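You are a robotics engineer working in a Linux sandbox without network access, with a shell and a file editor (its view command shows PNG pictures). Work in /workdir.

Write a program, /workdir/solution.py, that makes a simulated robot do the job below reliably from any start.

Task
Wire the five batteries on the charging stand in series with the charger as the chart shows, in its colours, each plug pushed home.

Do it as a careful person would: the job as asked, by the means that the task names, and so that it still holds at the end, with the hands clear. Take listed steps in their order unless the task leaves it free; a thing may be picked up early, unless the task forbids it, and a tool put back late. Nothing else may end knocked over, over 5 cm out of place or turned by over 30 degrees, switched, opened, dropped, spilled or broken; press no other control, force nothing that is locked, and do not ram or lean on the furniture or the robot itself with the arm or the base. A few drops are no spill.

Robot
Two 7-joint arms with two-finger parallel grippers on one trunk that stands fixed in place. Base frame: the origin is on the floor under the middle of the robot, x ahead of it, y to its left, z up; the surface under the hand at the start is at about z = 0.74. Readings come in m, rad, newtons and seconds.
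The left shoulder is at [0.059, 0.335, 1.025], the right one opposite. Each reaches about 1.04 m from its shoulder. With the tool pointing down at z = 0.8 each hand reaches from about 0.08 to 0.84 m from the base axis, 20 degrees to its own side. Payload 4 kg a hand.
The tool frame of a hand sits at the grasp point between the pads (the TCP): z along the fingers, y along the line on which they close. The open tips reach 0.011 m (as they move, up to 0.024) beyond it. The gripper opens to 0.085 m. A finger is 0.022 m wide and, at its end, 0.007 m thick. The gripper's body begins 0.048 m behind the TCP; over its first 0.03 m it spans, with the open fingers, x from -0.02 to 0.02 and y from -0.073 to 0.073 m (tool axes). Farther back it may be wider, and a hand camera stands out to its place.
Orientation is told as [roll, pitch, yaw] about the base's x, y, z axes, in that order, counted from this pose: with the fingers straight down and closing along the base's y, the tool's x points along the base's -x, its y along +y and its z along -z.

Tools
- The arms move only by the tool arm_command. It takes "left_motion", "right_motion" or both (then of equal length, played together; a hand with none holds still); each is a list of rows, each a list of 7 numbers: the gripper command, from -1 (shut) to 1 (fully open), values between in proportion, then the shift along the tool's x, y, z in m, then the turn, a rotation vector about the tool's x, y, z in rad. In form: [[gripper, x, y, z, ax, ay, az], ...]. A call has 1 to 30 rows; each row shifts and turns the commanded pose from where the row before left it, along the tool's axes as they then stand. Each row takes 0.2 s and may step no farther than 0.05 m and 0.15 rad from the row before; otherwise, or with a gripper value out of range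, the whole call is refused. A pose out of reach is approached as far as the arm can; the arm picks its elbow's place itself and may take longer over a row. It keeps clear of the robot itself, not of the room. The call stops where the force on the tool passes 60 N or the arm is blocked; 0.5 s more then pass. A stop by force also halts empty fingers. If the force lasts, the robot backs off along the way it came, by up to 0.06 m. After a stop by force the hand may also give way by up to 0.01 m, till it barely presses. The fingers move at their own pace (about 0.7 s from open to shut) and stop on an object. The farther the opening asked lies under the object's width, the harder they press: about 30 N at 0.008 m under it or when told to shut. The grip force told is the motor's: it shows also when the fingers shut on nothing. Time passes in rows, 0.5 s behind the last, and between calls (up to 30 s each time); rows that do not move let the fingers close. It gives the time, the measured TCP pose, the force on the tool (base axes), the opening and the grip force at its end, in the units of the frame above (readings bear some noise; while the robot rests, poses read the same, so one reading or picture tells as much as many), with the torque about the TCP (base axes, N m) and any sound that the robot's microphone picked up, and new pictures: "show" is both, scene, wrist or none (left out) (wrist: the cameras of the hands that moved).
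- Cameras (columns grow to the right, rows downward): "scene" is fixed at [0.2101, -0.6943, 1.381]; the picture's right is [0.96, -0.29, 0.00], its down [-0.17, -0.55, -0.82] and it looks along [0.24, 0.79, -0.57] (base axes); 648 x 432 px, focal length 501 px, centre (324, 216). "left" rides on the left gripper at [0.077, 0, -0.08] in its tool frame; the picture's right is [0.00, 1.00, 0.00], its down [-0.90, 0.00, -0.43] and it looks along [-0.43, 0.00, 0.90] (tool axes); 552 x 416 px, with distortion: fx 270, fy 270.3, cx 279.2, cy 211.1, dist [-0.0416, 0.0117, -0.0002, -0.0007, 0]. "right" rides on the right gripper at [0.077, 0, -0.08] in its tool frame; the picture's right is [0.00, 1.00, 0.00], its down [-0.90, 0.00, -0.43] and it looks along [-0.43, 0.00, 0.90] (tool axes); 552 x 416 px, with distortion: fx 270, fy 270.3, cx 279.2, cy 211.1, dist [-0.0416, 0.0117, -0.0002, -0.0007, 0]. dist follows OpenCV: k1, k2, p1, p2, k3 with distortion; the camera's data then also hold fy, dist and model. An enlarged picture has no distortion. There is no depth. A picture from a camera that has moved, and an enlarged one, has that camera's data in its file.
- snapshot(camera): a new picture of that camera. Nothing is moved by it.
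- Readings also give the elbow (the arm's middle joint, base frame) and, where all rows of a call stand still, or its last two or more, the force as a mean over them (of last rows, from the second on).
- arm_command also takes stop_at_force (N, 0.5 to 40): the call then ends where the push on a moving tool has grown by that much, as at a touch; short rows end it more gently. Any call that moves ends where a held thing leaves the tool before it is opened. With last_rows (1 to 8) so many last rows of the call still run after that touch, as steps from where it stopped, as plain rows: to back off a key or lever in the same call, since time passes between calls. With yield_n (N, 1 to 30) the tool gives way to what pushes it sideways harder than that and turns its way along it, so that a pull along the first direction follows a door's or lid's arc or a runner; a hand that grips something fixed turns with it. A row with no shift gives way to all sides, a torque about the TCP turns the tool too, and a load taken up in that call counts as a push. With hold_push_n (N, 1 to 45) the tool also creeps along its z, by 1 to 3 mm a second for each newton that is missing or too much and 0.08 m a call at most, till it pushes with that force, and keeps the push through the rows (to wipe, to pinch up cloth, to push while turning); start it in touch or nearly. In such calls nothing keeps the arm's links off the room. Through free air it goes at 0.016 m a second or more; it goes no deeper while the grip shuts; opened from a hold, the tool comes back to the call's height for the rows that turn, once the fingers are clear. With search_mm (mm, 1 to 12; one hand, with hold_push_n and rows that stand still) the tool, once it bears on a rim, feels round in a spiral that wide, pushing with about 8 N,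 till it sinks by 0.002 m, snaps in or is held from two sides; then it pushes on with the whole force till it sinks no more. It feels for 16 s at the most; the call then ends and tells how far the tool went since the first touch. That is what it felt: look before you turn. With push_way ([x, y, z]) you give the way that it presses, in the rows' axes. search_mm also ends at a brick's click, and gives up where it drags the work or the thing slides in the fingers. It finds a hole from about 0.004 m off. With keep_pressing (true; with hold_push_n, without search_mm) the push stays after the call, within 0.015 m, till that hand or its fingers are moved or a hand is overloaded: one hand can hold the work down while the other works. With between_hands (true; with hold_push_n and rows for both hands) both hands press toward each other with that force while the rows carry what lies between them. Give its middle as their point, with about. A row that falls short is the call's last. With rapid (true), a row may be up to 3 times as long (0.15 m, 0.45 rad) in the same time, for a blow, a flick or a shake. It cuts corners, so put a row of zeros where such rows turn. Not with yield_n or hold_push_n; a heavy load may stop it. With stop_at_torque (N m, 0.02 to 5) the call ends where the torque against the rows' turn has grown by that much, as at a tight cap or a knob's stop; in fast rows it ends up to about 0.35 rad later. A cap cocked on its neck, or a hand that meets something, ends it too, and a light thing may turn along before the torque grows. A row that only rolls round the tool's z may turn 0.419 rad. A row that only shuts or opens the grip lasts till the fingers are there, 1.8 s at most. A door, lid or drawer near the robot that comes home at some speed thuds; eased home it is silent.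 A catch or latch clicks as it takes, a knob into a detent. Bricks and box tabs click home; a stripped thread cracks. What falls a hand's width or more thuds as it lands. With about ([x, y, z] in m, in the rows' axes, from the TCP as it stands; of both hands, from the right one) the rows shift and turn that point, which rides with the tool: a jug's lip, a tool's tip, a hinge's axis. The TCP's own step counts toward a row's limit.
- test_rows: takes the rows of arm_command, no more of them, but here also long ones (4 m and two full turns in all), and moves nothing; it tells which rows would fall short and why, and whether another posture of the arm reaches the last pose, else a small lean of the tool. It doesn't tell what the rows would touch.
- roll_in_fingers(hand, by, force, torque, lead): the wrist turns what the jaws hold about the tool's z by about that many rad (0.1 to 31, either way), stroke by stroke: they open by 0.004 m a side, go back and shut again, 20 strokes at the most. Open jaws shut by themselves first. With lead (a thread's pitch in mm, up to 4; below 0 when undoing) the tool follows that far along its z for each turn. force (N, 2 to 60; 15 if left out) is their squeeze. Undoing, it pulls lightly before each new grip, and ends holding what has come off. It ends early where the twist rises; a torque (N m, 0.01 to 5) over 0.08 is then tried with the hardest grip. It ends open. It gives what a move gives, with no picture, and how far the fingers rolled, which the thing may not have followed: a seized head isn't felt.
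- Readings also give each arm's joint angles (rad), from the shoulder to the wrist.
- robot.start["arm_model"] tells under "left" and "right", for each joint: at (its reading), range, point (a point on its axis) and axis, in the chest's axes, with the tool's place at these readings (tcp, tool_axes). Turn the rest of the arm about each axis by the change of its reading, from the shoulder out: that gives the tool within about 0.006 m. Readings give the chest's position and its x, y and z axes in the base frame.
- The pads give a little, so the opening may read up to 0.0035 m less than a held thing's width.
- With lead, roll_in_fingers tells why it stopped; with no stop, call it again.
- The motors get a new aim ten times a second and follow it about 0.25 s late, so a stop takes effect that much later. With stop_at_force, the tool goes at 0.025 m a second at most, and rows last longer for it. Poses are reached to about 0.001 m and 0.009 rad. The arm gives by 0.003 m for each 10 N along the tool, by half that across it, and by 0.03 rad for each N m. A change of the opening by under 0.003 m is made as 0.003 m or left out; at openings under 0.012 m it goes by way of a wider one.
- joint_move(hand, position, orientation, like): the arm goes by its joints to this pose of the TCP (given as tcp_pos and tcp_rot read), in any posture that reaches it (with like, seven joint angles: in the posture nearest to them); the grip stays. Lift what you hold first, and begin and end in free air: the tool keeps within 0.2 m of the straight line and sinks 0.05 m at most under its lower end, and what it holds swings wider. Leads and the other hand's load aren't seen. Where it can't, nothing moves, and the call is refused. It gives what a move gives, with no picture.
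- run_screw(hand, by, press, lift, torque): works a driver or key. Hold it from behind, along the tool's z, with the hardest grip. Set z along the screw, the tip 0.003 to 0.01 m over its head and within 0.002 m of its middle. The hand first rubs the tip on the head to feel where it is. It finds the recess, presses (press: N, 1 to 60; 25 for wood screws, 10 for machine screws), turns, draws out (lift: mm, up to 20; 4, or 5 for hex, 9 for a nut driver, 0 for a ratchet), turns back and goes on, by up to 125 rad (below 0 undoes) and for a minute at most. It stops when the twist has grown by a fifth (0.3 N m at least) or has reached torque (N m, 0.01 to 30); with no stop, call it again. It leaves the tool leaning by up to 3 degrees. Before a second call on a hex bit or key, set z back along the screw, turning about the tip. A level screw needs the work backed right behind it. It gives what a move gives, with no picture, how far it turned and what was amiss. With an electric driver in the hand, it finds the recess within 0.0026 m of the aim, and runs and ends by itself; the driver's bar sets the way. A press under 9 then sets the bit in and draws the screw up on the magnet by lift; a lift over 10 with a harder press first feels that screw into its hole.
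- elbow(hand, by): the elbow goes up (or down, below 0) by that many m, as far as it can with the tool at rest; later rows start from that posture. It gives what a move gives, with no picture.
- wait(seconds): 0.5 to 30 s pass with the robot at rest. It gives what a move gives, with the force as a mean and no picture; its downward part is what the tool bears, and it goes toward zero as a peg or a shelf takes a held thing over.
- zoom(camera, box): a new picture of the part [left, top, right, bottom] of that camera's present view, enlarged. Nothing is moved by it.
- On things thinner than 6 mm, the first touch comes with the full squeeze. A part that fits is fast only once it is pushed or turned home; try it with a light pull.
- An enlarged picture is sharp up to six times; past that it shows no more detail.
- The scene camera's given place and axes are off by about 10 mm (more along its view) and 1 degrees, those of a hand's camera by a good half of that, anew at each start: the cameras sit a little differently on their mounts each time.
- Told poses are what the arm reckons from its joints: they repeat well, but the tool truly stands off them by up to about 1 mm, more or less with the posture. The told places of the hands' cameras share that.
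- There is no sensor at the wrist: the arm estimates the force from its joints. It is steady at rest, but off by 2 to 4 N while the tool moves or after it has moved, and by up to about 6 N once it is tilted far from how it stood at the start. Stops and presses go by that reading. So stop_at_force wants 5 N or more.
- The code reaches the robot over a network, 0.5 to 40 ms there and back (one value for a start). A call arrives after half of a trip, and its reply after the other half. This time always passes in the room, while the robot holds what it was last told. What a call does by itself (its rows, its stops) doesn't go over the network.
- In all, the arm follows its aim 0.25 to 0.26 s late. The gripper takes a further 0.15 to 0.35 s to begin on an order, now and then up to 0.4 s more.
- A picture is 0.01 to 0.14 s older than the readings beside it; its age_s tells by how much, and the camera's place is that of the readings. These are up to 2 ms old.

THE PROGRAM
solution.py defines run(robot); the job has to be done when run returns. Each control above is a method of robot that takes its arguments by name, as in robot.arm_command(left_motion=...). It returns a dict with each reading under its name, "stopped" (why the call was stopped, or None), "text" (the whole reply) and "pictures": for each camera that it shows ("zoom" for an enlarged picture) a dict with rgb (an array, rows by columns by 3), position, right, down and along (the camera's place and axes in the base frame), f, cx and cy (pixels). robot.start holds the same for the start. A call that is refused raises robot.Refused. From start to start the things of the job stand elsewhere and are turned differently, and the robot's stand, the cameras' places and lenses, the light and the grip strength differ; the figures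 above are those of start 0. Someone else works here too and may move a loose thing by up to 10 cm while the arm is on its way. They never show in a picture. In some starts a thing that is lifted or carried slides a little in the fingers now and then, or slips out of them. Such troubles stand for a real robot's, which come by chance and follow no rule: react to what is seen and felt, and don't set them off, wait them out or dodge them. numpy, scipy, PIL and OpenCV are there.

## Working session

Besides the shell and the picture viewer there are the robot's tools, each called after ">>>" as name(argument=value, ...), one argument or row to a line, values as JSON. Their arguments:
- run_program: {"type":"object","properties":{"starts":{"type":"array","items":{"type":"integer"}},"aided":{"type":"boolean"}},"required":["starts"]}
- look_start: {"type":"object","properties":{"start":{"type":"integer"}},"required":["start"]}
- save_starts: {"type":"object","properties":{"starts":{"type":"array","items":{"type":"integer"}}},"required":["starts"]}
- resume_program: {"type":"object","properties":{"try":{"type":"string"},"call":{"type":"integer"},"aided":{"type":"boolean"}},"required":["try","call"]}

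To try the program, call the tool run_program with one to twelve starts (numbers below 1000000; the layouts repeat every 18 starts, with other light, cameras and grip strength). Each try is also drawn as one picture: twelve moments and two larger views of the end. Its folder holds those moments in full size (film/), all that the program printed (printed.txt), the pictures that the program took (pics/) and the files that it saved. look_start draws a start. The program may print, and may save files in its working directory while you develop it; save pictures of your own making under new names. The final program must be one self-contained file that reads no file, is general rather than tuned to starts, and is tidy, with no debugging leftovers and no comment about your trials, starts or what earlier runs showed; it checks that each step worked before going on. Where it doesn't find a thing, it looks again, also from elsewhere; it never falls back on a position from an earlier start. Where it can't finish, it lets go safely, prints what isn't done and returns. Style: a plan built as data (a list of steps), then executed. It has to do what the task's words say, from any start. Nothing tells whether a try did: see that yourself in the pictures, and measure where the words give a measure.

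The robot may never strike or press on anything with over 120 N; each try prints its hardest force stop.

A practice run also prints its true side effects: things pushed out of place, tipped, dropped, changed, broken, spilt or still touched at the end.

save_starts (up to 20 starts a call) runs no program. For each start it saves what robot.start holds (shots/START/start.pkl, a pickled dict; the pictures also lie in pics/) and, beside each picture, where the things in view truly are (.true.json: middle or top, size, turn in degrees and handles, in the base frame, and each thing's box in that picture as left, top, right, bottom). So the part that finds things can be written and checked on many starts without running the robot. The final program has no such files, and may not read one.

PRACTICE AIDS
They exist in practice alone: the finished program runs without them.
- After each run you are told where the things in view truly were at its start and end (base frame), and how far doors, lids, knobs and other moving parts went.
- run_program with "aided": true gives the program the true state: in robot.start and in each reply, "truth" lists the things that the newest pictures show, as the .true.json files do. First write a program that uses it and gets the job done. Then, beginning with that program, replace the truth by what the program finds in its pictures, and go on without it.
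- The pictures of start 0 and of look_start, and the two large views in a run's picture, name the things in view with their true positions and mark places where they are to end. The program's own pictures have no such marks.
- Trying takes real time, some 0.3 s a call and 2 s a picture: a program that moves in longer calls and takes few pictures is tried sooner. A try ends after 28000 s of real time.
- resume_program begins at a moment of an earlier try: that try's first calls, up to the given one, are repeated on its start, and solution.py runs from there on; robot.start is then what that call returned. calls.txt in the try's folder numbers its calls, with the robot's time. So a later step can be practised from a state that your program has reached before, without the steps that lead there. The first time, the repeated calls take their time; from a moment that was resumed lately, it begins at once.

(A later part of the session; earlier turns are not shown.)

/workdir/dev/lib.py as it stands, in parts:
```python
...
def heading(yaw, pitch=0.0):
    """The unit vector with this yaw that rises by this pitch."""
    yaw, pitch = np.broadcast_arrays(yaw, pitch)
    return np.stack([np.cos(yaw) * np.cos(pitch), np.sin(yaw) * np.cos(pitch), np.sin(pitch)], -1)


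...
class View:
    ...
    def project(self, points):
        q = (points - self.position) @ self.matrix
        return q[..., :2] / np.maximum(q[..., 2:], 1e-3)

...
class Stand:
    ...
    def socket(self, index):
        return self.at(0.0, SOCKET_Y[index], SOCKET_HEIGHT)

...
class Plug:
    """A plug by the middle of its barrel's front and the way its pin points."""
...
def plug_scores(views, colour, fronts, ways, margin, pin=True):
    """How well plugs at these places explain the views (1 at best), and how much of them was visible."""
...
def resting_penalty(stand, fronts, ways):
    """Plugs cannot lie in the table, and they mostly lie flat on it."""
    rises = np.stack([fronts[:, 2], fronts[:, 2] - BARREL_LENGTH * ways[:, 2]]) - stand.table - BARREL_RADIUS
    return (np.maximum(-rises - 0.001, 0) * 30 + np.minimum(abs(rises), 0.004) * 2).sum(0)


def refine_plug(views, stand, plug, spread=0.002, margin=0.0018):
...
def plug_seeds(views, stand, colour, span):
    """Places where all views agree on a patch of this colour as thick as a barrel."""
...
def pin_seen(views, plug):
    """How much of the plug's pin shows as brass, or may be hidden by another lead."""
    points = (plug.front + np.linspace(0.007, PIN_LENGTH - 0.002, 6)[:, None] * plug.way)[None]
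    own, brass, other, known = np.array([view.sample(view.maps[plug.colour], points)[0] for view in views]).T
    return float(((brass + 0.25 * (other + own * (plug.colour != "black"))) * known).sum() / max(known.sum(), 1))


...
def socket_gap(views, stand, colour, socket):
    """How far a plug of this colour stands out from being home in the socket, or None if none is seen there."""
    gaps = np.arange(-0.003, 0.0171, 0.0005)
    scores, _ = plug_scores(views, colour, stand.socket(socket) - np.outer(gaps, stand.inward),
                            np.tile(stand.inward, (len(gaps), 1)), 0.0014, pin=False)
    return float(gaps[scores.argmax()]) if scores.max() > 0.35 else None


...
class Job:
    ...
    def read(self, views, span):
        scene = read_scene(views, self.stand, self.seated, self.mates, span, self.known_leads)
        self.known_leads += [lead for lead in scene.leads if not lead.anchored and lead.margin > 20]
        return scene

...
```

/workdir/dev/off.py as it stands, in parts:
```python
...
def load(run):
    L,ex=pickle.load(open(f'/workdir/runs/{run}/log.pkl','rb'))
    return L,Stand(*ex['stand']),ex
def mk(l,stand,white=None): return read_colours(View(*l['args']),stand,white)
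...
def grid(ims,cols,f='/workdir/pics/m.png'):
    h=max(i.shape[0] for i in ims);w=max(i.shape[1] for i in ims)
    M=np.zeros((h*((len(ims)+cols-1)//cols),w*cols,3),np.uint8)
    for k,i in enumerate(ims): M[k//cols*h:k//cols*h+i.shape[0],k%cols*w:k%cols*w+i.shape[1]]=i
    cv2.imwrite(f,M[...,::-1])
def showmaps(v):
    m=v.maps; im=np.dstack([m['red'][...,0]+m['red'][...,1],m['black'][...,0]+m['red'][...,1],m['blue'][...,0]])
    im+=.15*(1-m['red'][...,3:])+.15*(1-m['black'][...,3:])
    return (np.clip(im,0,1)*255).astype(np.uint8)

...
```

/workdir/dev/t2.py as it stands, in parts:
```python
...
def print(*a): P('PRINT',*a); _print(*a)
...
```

>>> resume_program(
  try="011_start3",
  call=104,
  aided=true,
)

```text
start 3: the program ran to its end; ended at 271 s after 112 calls; force stops 0; side effects: none; picture: runs/015_start3/film.png
truly, at the start (base frame, m): red lead middle [0.416, 0.242, 0.743]; red plug middle [0.515, 0.246, 0.747], turned -99.0 degrees; red plug middle [0.508, 0.205, 0.747], turned -99.0 degrees; blue lead middle [0.328, 0.262, 0.744]; blue plug middle [0.428, 0.286, 0.747], turned -86.0 degrees; blue plug middle [0.423, 0.247, 0.747], turned -85.0 degrees; blue lead middle [0.408, 0.057, 0.743]; blue plug middle [0.501, 0.091, 0.747], turned -82.0 degrees; blue plug middle [0.507, 0.05, 0.747], turned -82.0 degrees; blue lead middle [0.433, -0.03, 0.743]; blue plug middle [0.531, -0.009, 0.747], turned -90.0 degrees; blue plug middle [0.531, -0.051, 0.747], turned -90.0 degrees; blue lead middle [0.417, -0.234, 0.743]; blue plug middle [0.504, -0.184, 0.747], turned -73.0 degrees; blue plug middle [0.516, -0.225, 0.747], turned -73.0 degrees; black lead middle [0.356, -0.118, 0.743]
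truly, at the end (base frame, m): red lead middle [0.416, 0.242, 0.743]; red plug middle [0.515, 0.246, 0.747], turned -99.0 degrees; red plug middle [0.508, 0.205, 0.747], turned -99.0 degrees; blue lead middle [0.328, 0.262, 0.744]; blue plug middle [0.428, 0.286, 0.747], turned -86.0 degrees; blue plug middle [0.423, 0.247, 0.747], turned -85.0 degrees; blue lead middle [0.482, 0.071, 0.785]; blue plug middle [0.58, 0.11, 0.802], turned -90.0 degrees; blue plug middle [0.573, 0.022, 0.801], turned -90.0 degrees; blue lead middle [0.445, -0.033, 0.746]; blue plug middle [0.54, -0.029, 0.747], turned 98.0 degrees; blue plug middle [0.537, -0.06, 0.748], turned 67.0 degrees; black plug middle [0.444, -0.07, 0.747], turned -73.0 degrees; wiring chart middle [0.892, 0.027, 0.923], turned -88.0 degrees; small plate group middle [0.49, -0.84, 0.8], turned -90.0 degrees; plus end group middle [0.49, -0.876, 0.816], turned 90.0 degrees
5 0 0 0 0
   5 True 0>-6.2:-6,2,1|11,-4 0>-5.8:-11,2,0|14,-5 0>-4.5:-13,2,0|18,-9 0>-4.0:-14,1,1|19,-11 1>0.0:-9,-0,-1|42,-12
     TRUE [([0.58, 0.058, 0.802], -91.0, 90)]
     TRUE [([0.545, 0.057, 0.801], -90.0, 91)]
5 0 0 0 0
   6 True 0>-5.7:-8,1,1|5,0 0>-4.8:-11,2,2|9,0 0>-4.1:-14,2,1|17,-7 0>-3.7:-16,1,1|19,-9 1>-3.6:-15,0,-0|44,-11 2>0.4:-11,1,0|30,9
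     TRUE [([0.58, 0.058, 0.802], -90.0, 90)]
     TRUE [([0.546, 0.057, 0.803], -90.0, 89)]
5 0.03 0 0 0
   5 True 0>-5.7:-6,0,1|7,3 0>-4.7:-10,1,3|10,2 0>-4.2:-13,1,2|17,0 0>-3.6:-15,0,0|21,-2 0>0.3:-11,1,-1|19,-1
     TRUE [([0.58, 0.058, 0.802], -90.0, 90)]
     TRUE [([0.546, 0.057, 0.801], -90.0, 90)]
5 -0.03 0 0 0
   8 True 0>-6.6:-6,0,1|9,2 0>-5.5:-10,1,2|16,0 0>-5.2:-14,1,0|17,-4 0>-4.2:-16,2,1|17,-4 0>-4.1:-16,1,1|17,-4 1>-4.2:-16,-0,-2|47,-6 2>-3.8:-17,0,0|34,12 3>0.4:-11,-2,-1|10,14
     TRUE [([0.58, 0.058, 0.802], -89.0, 90)]
     TRUE [([0.545, 0.058, 0.802], -90.0, 90)]
5 0.06 0 0 0
   11 True 0>-6.6:-9,1,0|11,-3 0>-6.5:-14,1,2|13,-3 1>-5.9:-14,1,-0|38,-7 1>-5.7:-17,1,1|40,-8 2>-5.2:-15,1,0|29,12 3>-5.2:-17,1,0|4,14 4>-5.3:-16,0,2|-8,-9 5>-4.9:-16,-2,1|8,-30 6>-3.9:-14,-2,-0|32,-27 6>-3.5:-17,0,1|34,-25 7>0.6:-11,-1,-2|65,-8
     TRUE [([0.58, 0.058, 0.802], -90.0, 90)]
     TRUE [([0.545, 0.057, 0.803], -90.0, 90)]
5 -0.06 0 0 0
   7 True 0>-6.6:-8,2,1|4,-2 0>-6.5:-12,2,1|11,-4 0>-4.9:-13,1,-1|15,-7 0>-4.7:-16,1,0|18,-9 1>-4.4:-17,0,0|50,-7 2>-4.1:-14,-1,-0|39,10 2>0.3:-10,-1,-2|34,12
     TRUE [([0.58, 0.058, 0.802], -90.0, 89)]
     TRUE [([0.545, 0.057, 0.802], -90.0, 90)]
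7 0 0 0 0
   4 False 0>-2.0:-3,1,0|-2,1 0>1.5:-3,1,1|-2,1 0>3.7:-3,1,0|-2,2 0>6.8:-4,1,1|-2,2
     TRUE []
```

```bash
cd /workdir && cat dev/o3.py; grep -n "scene" runs/011_start3/log.txt | awk 'NR>=10 && NR<=14' | cut -c1-330; grep "scene" runs/011_start2/log.txt | awk '/\[ 7[5-9]/' | cut -c1-330;  grep "scene" runs/011_start1/log.txt | awk '/\[ 4[01]/' | cut -c1-330
```

```text
exec(open('/workdir/dev/off.py').read())
run,si=sys.argv[1],int(sys.argv[2])
L,stand,ex=load(run); t=time.time(); s=scene_of(L,stand,ex,si); print(time.time()-t)
extra=[]
for p in s.plugs:
    if p.socket is not None: continue
    l=s.lead_of(p)
    print(p.colour,p.front,round(np.degrees(p.yaw)),round(np.degrees(p.pitch)),round(p.score,2),l and (l.other(p).socket,round(l.margin),s.covered_to(p)))
    if l and len(sys.argv)>3 and p.colour==sys.argv[3]:
        t=time.time(); g=rank_grasps(s,p,int(sys.argv[4])); t1=time.time(); u=rank_tugs(s,p,int(sys.argv[4]))
        print('  ',round(t1-t,1),g[:1]); 
        if u: a,b=u[0].pose; print('  ',round(time.time()-t1,1),u[0].hand,a,u[0].pull,round(u[0].cost,2)); extra.append(np.array([a,a+u[0].pull])+b[:,2]*.024)
ims=[draw(v,s.plugs,[l.path for l in s.leads],1.0) for v in s.views]
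for im,v in zip(ims,s.views):
    for e in extra: q=v.project(e).astype(int); cv2.arrowedLine(im,tuple(map(int,q[0])),tuple(map(int,q[-1])),(0,0,0),1,tipLength=.1)
grid(ims,3)
134:[ 467s c295 v64] scene9 2.7s bla(0.462,-0.108,0.746 y16 p-1 s0.78)-bla(0.451,-0.068,0.746 y17 p-1 s0.72) m107 LONE []
144:[ 495s c316 v69] scene10 4.4s  LONE ['@9']
146:[ 514s c329 v75] scene11 5.9s red(0.524,0.244,0.746 y-8 p-1 s0.76)-red(0.517,0.203,0.746 y-9 p-1 s0.68) m102 LONE ['@9']
148:[ 528s c336 v78] scene12 2.3s  LONE ['@9']
150:[ 544s c349 v84] scene13 6.7s red(0.524,0.244,0.746 y-9 p0 s0.74)-red(0.517,0.203,0.746 y-9 p-1 s0.73) m106 LONE ['@9']
[ 752s c413 v113] scene23 2.1s  LONE ['blu(0.582,-0.176,0.749 y174 p-9 s0.41)']
[ 769s c426 v119] scene24 5.7s  LONE ['red(0.466,0.053,0.747 y2 p-2 s0.45)']
[ 785s c433 v122] scene25 1.9s  LONE ['blu(0.521,-0.250,0.747 y7 p-1 s0.42)']
[ 402s c247 v64] scene10 2.4s  LONE []
[ 419s c260 v70] scene11 8.2s red(0.525,0.110,0.747 y-27 p-1 s0.73)-red(0.505,0.072,0.747 y-28 p-1 s0.68) m103 | bla(0.450,-0.195,0.747 y-1 p0 s0.69)-bla(0.454,-0.221,0.747 y4 p0 s0.69) m84 LONE []
```

```bash
cd /workdir && python3 - <<'E'
exec(open('dev/off.py').read())
ims=[]
for run,si in [('011_start3',10),('011_start2',23),('011_start1',10)]:
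    L,stand,ex=load(run)
    for n in ex['scenes'][si]['views']:
        ims.append(mk(L[n],stand).rgb)
grid(ims,3)
E
```

```text
(no output)
```

View /workdir/pics/m.png

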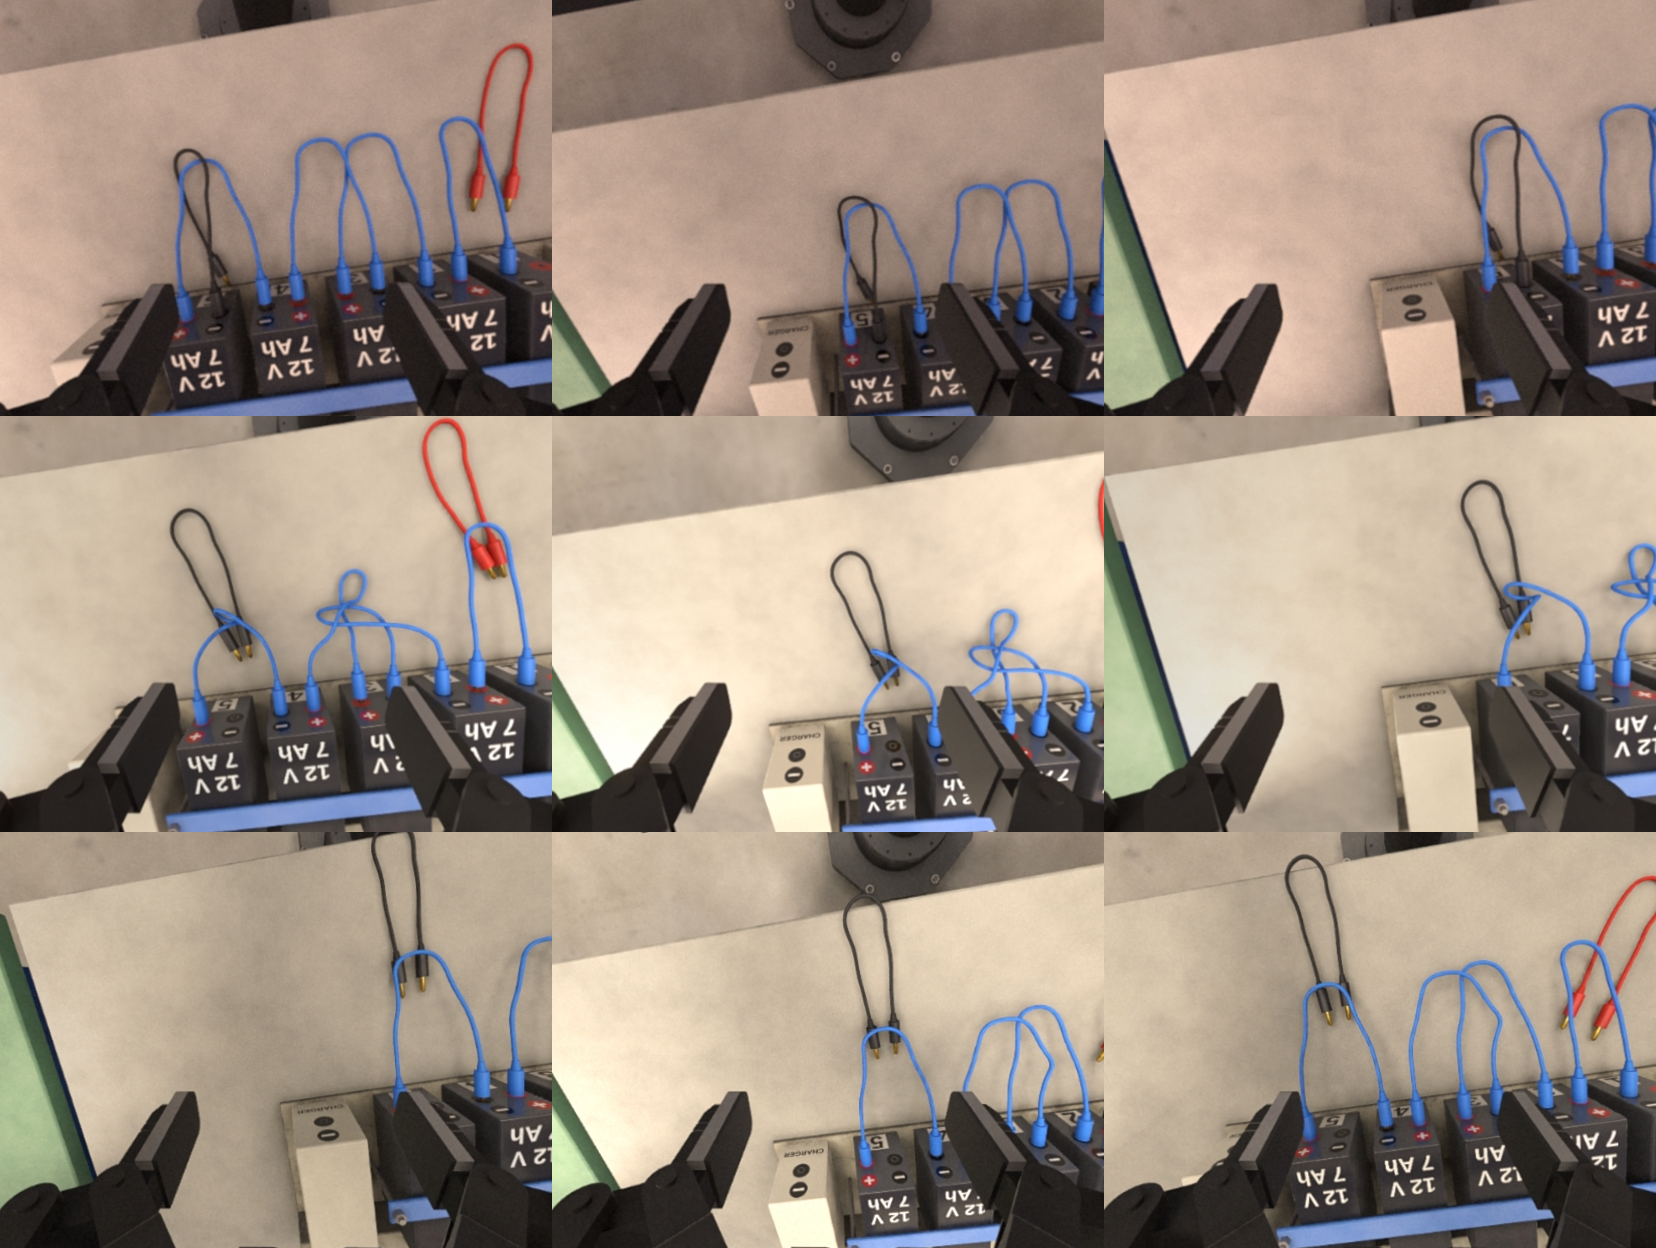

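```bash
cd /workdir && cat > dev/o8.py <<'E'
exec(open('dev/off.py').read())
ims=[]
for run,si,pt in [('011_start3',10,(.54,-.135,.747)),('011_start2',23,(.515,-.27,.747)),('011_start1',10,(.44,-.21,.747))]:
    L,stand,ex=load(run); sc=ex['scenes'][si]
    views=[mk(L[n],stand) for n in sc['views']]
    seeds=plug_seeds(views,stand,'black',sc['span']); print(run,sc['span'],np.array(seeds))
    yaws, pitches, slides = [g.ravel() for g in np.meshgrid(np.arange(0, 2 * np.pi, 0.175), [0, 0.4, -0.4, -0.8, -1.2],np.arange(0.005, 0.025, 0.003))]
    ways=heading(yaws,pitches)
    for seed in seeds:
        fronts=seed+ways*slides[:,None]; s=plug_scores(views,'black',fronts,ways,.0025)[0]-resting_penalty(stand,fronts,ways)
        p=refine_plug(views,stand,Plug('black',fronts[s.argmax()],ways[s.argmax()])); print('  ',s.max().round(2),p.front,round(p.yaw,2),round(p.pitch,2),round(p.score,2),pin_seen(views,p))
    for v in views:
        u,w=v.project(np.array(pt)).astype(int); c=lambda im:cv2.resize(im[max(w-35,0):w+35,max(u-35,0):u+35],None,fx=3,fy=3,interpolation=cv2.INTER_NEAREST)
        ims+=[c(v.rgb),c(showmaps(v))]
grid(ims,6)
E
python3 dev/o8.py
```

```text
011_start3 (-0.47928296937251447, 0.12071703062748551) [[ 0.556  -0.1253  0.7466]]
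   0.8 [ 0.5659 -0.122   0.746 ] 0.34 0.01 0.77 0.0
011_start2 (-0.49555720706618966, 0.10444279293381034) []
011_start1 (-0.4877648430520989, 0.1122351569479011) []
```

View /workdir/pics/m.png

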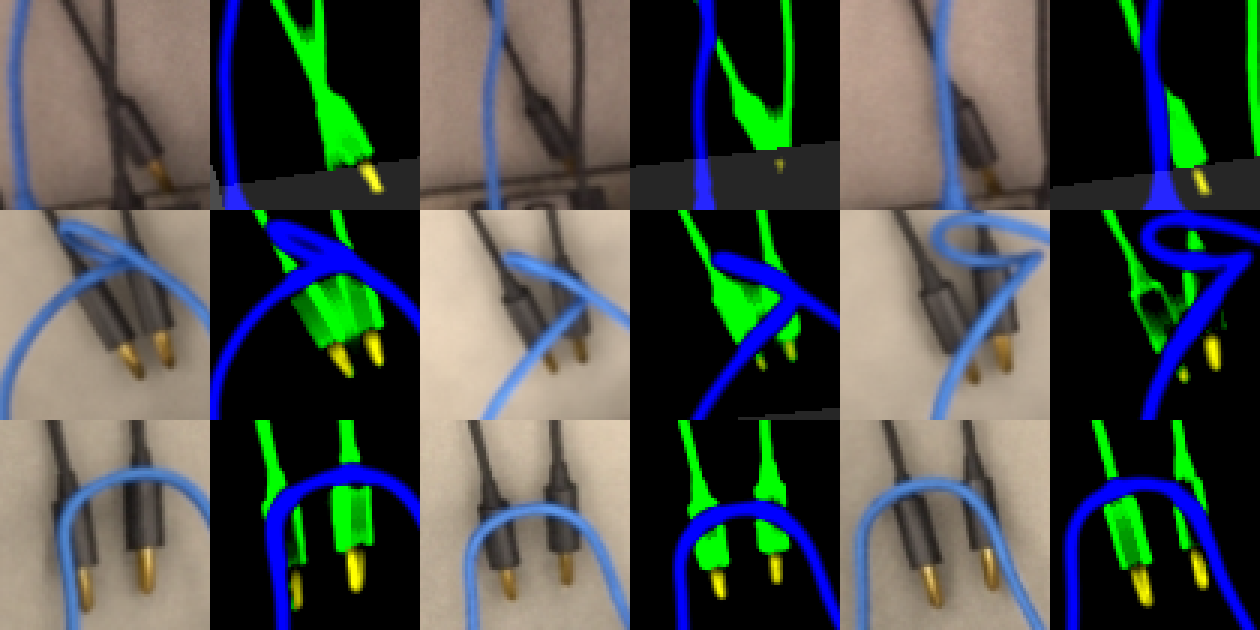

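```bash
cd /workdir && grep "gap" runs/011_start2/log.txt | head -14 | cut -c1-60 | paste - - ; python3 - <<'E'
exec(open('dev/off.py').read())
ims=[]
for run,ks in [('011_start2',range(0,12)),('011_start3',range(0,16))]:
    L,stand,ex=load(run)
    for k in ks:
        ns,c,s=ex['gaps'][k]; v=mk(L[ns[0]],stand)
        u,w=v.project(stand.socket(s)-.014*stand.inward).astype(int)
        im=cv2.resize(v.rgb[max(w-40,0):w+40,max(u-35,0):u+35],None,fx=2.5,fy=2.5,interpolation=cv2.INTER_CUBIC)
        cv2.putText(im,'%d %s'%(s,socket_gap([v],stand,c,s)),(2,12),0,.45,(255,255,0),1); ims.append(im)
grid(ims,7)
print(v.position,stand.socket(s),u,w)
E
```

```text
[ 123s c71 v23] gap 6 blue 7.5	[ 605s c322 v92] gap 3 blue 5.5
[1067s c606 v188] gap 0 red None	[1168s c665 v202] gap 0 red None
[1170s c667 v203] gap 1 red 0.5	[1171s c669 v204] gap 2 blue -3.0
[1173s c671 v205] gap 3 blue 6.0	[1196s c682 v206] gap 4 blue None
[1198s c684 v207] gap 5 blue 0.5	[1199s c686 v208] gap 6 blue None
[1209s c689 v209] gap 7 blue -1.5	[1210s c691 v210] gap 8 blue -2.5
[1212s c693 v211] gap 10 blue -2.0	[1917s c1113 v398] gap 1 red None
[0.5708 0.3183 0.9961] [0.5906 0.3203 0.8006] 277 199
```

View /workdir/pics/m.png

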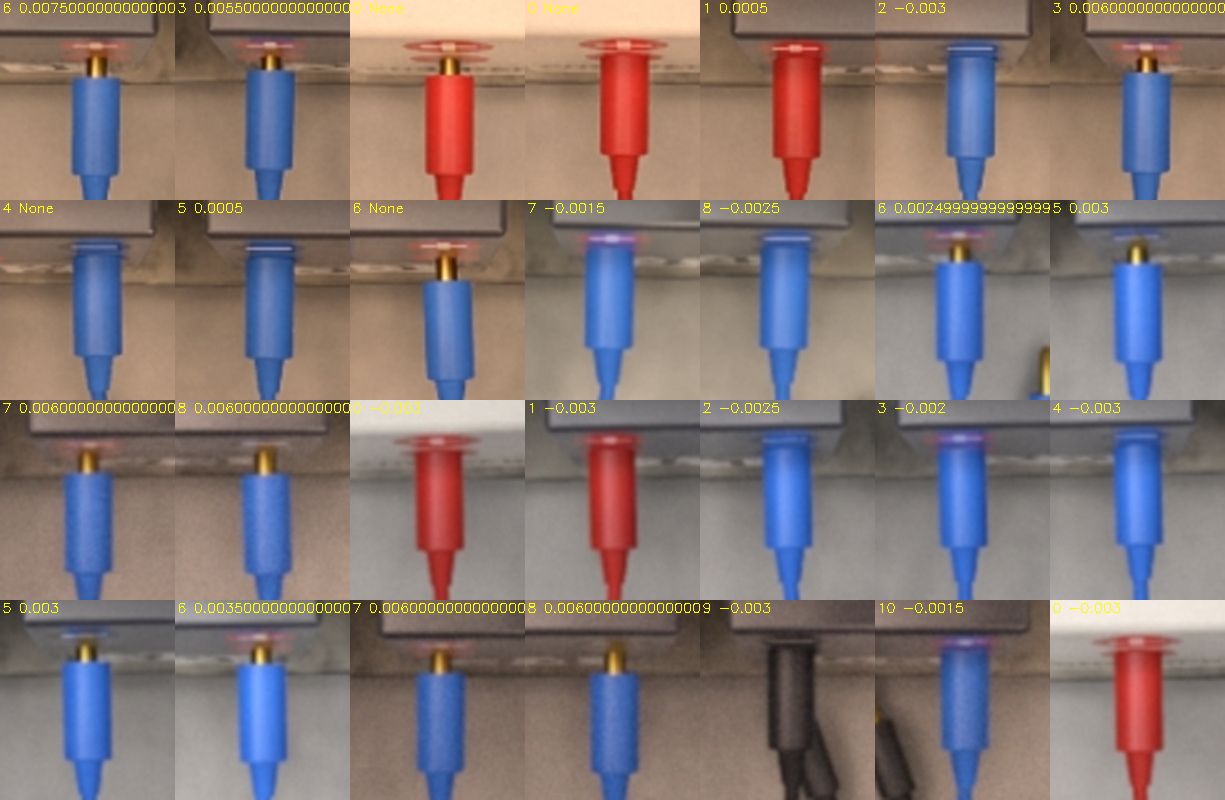

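```bash
cd /workdir && python3 - <<'E'
exec(open('dev/off.py').read())
ims=[]
for run,ks in [('011_start2',[2,7,9]),('011_start3',[13])]:
    L,stand,ex=load(run)
    for k in ks:
        ns,c,s=ex['gaps'][k]; v=mk(L[ns[0]],stand); print(v.white)
        ims+=[cv2.resize(v.rgb,None,fx=.6,fy=.6),cv2.resize(showmaps(v),None,fx=.6,fy=.6)]
grid(ims,4)
E
```

```text
[191.8683 157.3743 130.7755]
[177.894  145.888  124.2071]
[181.3877 149.362  127.9005]
[161.4582 138.3067 128.0576]
```

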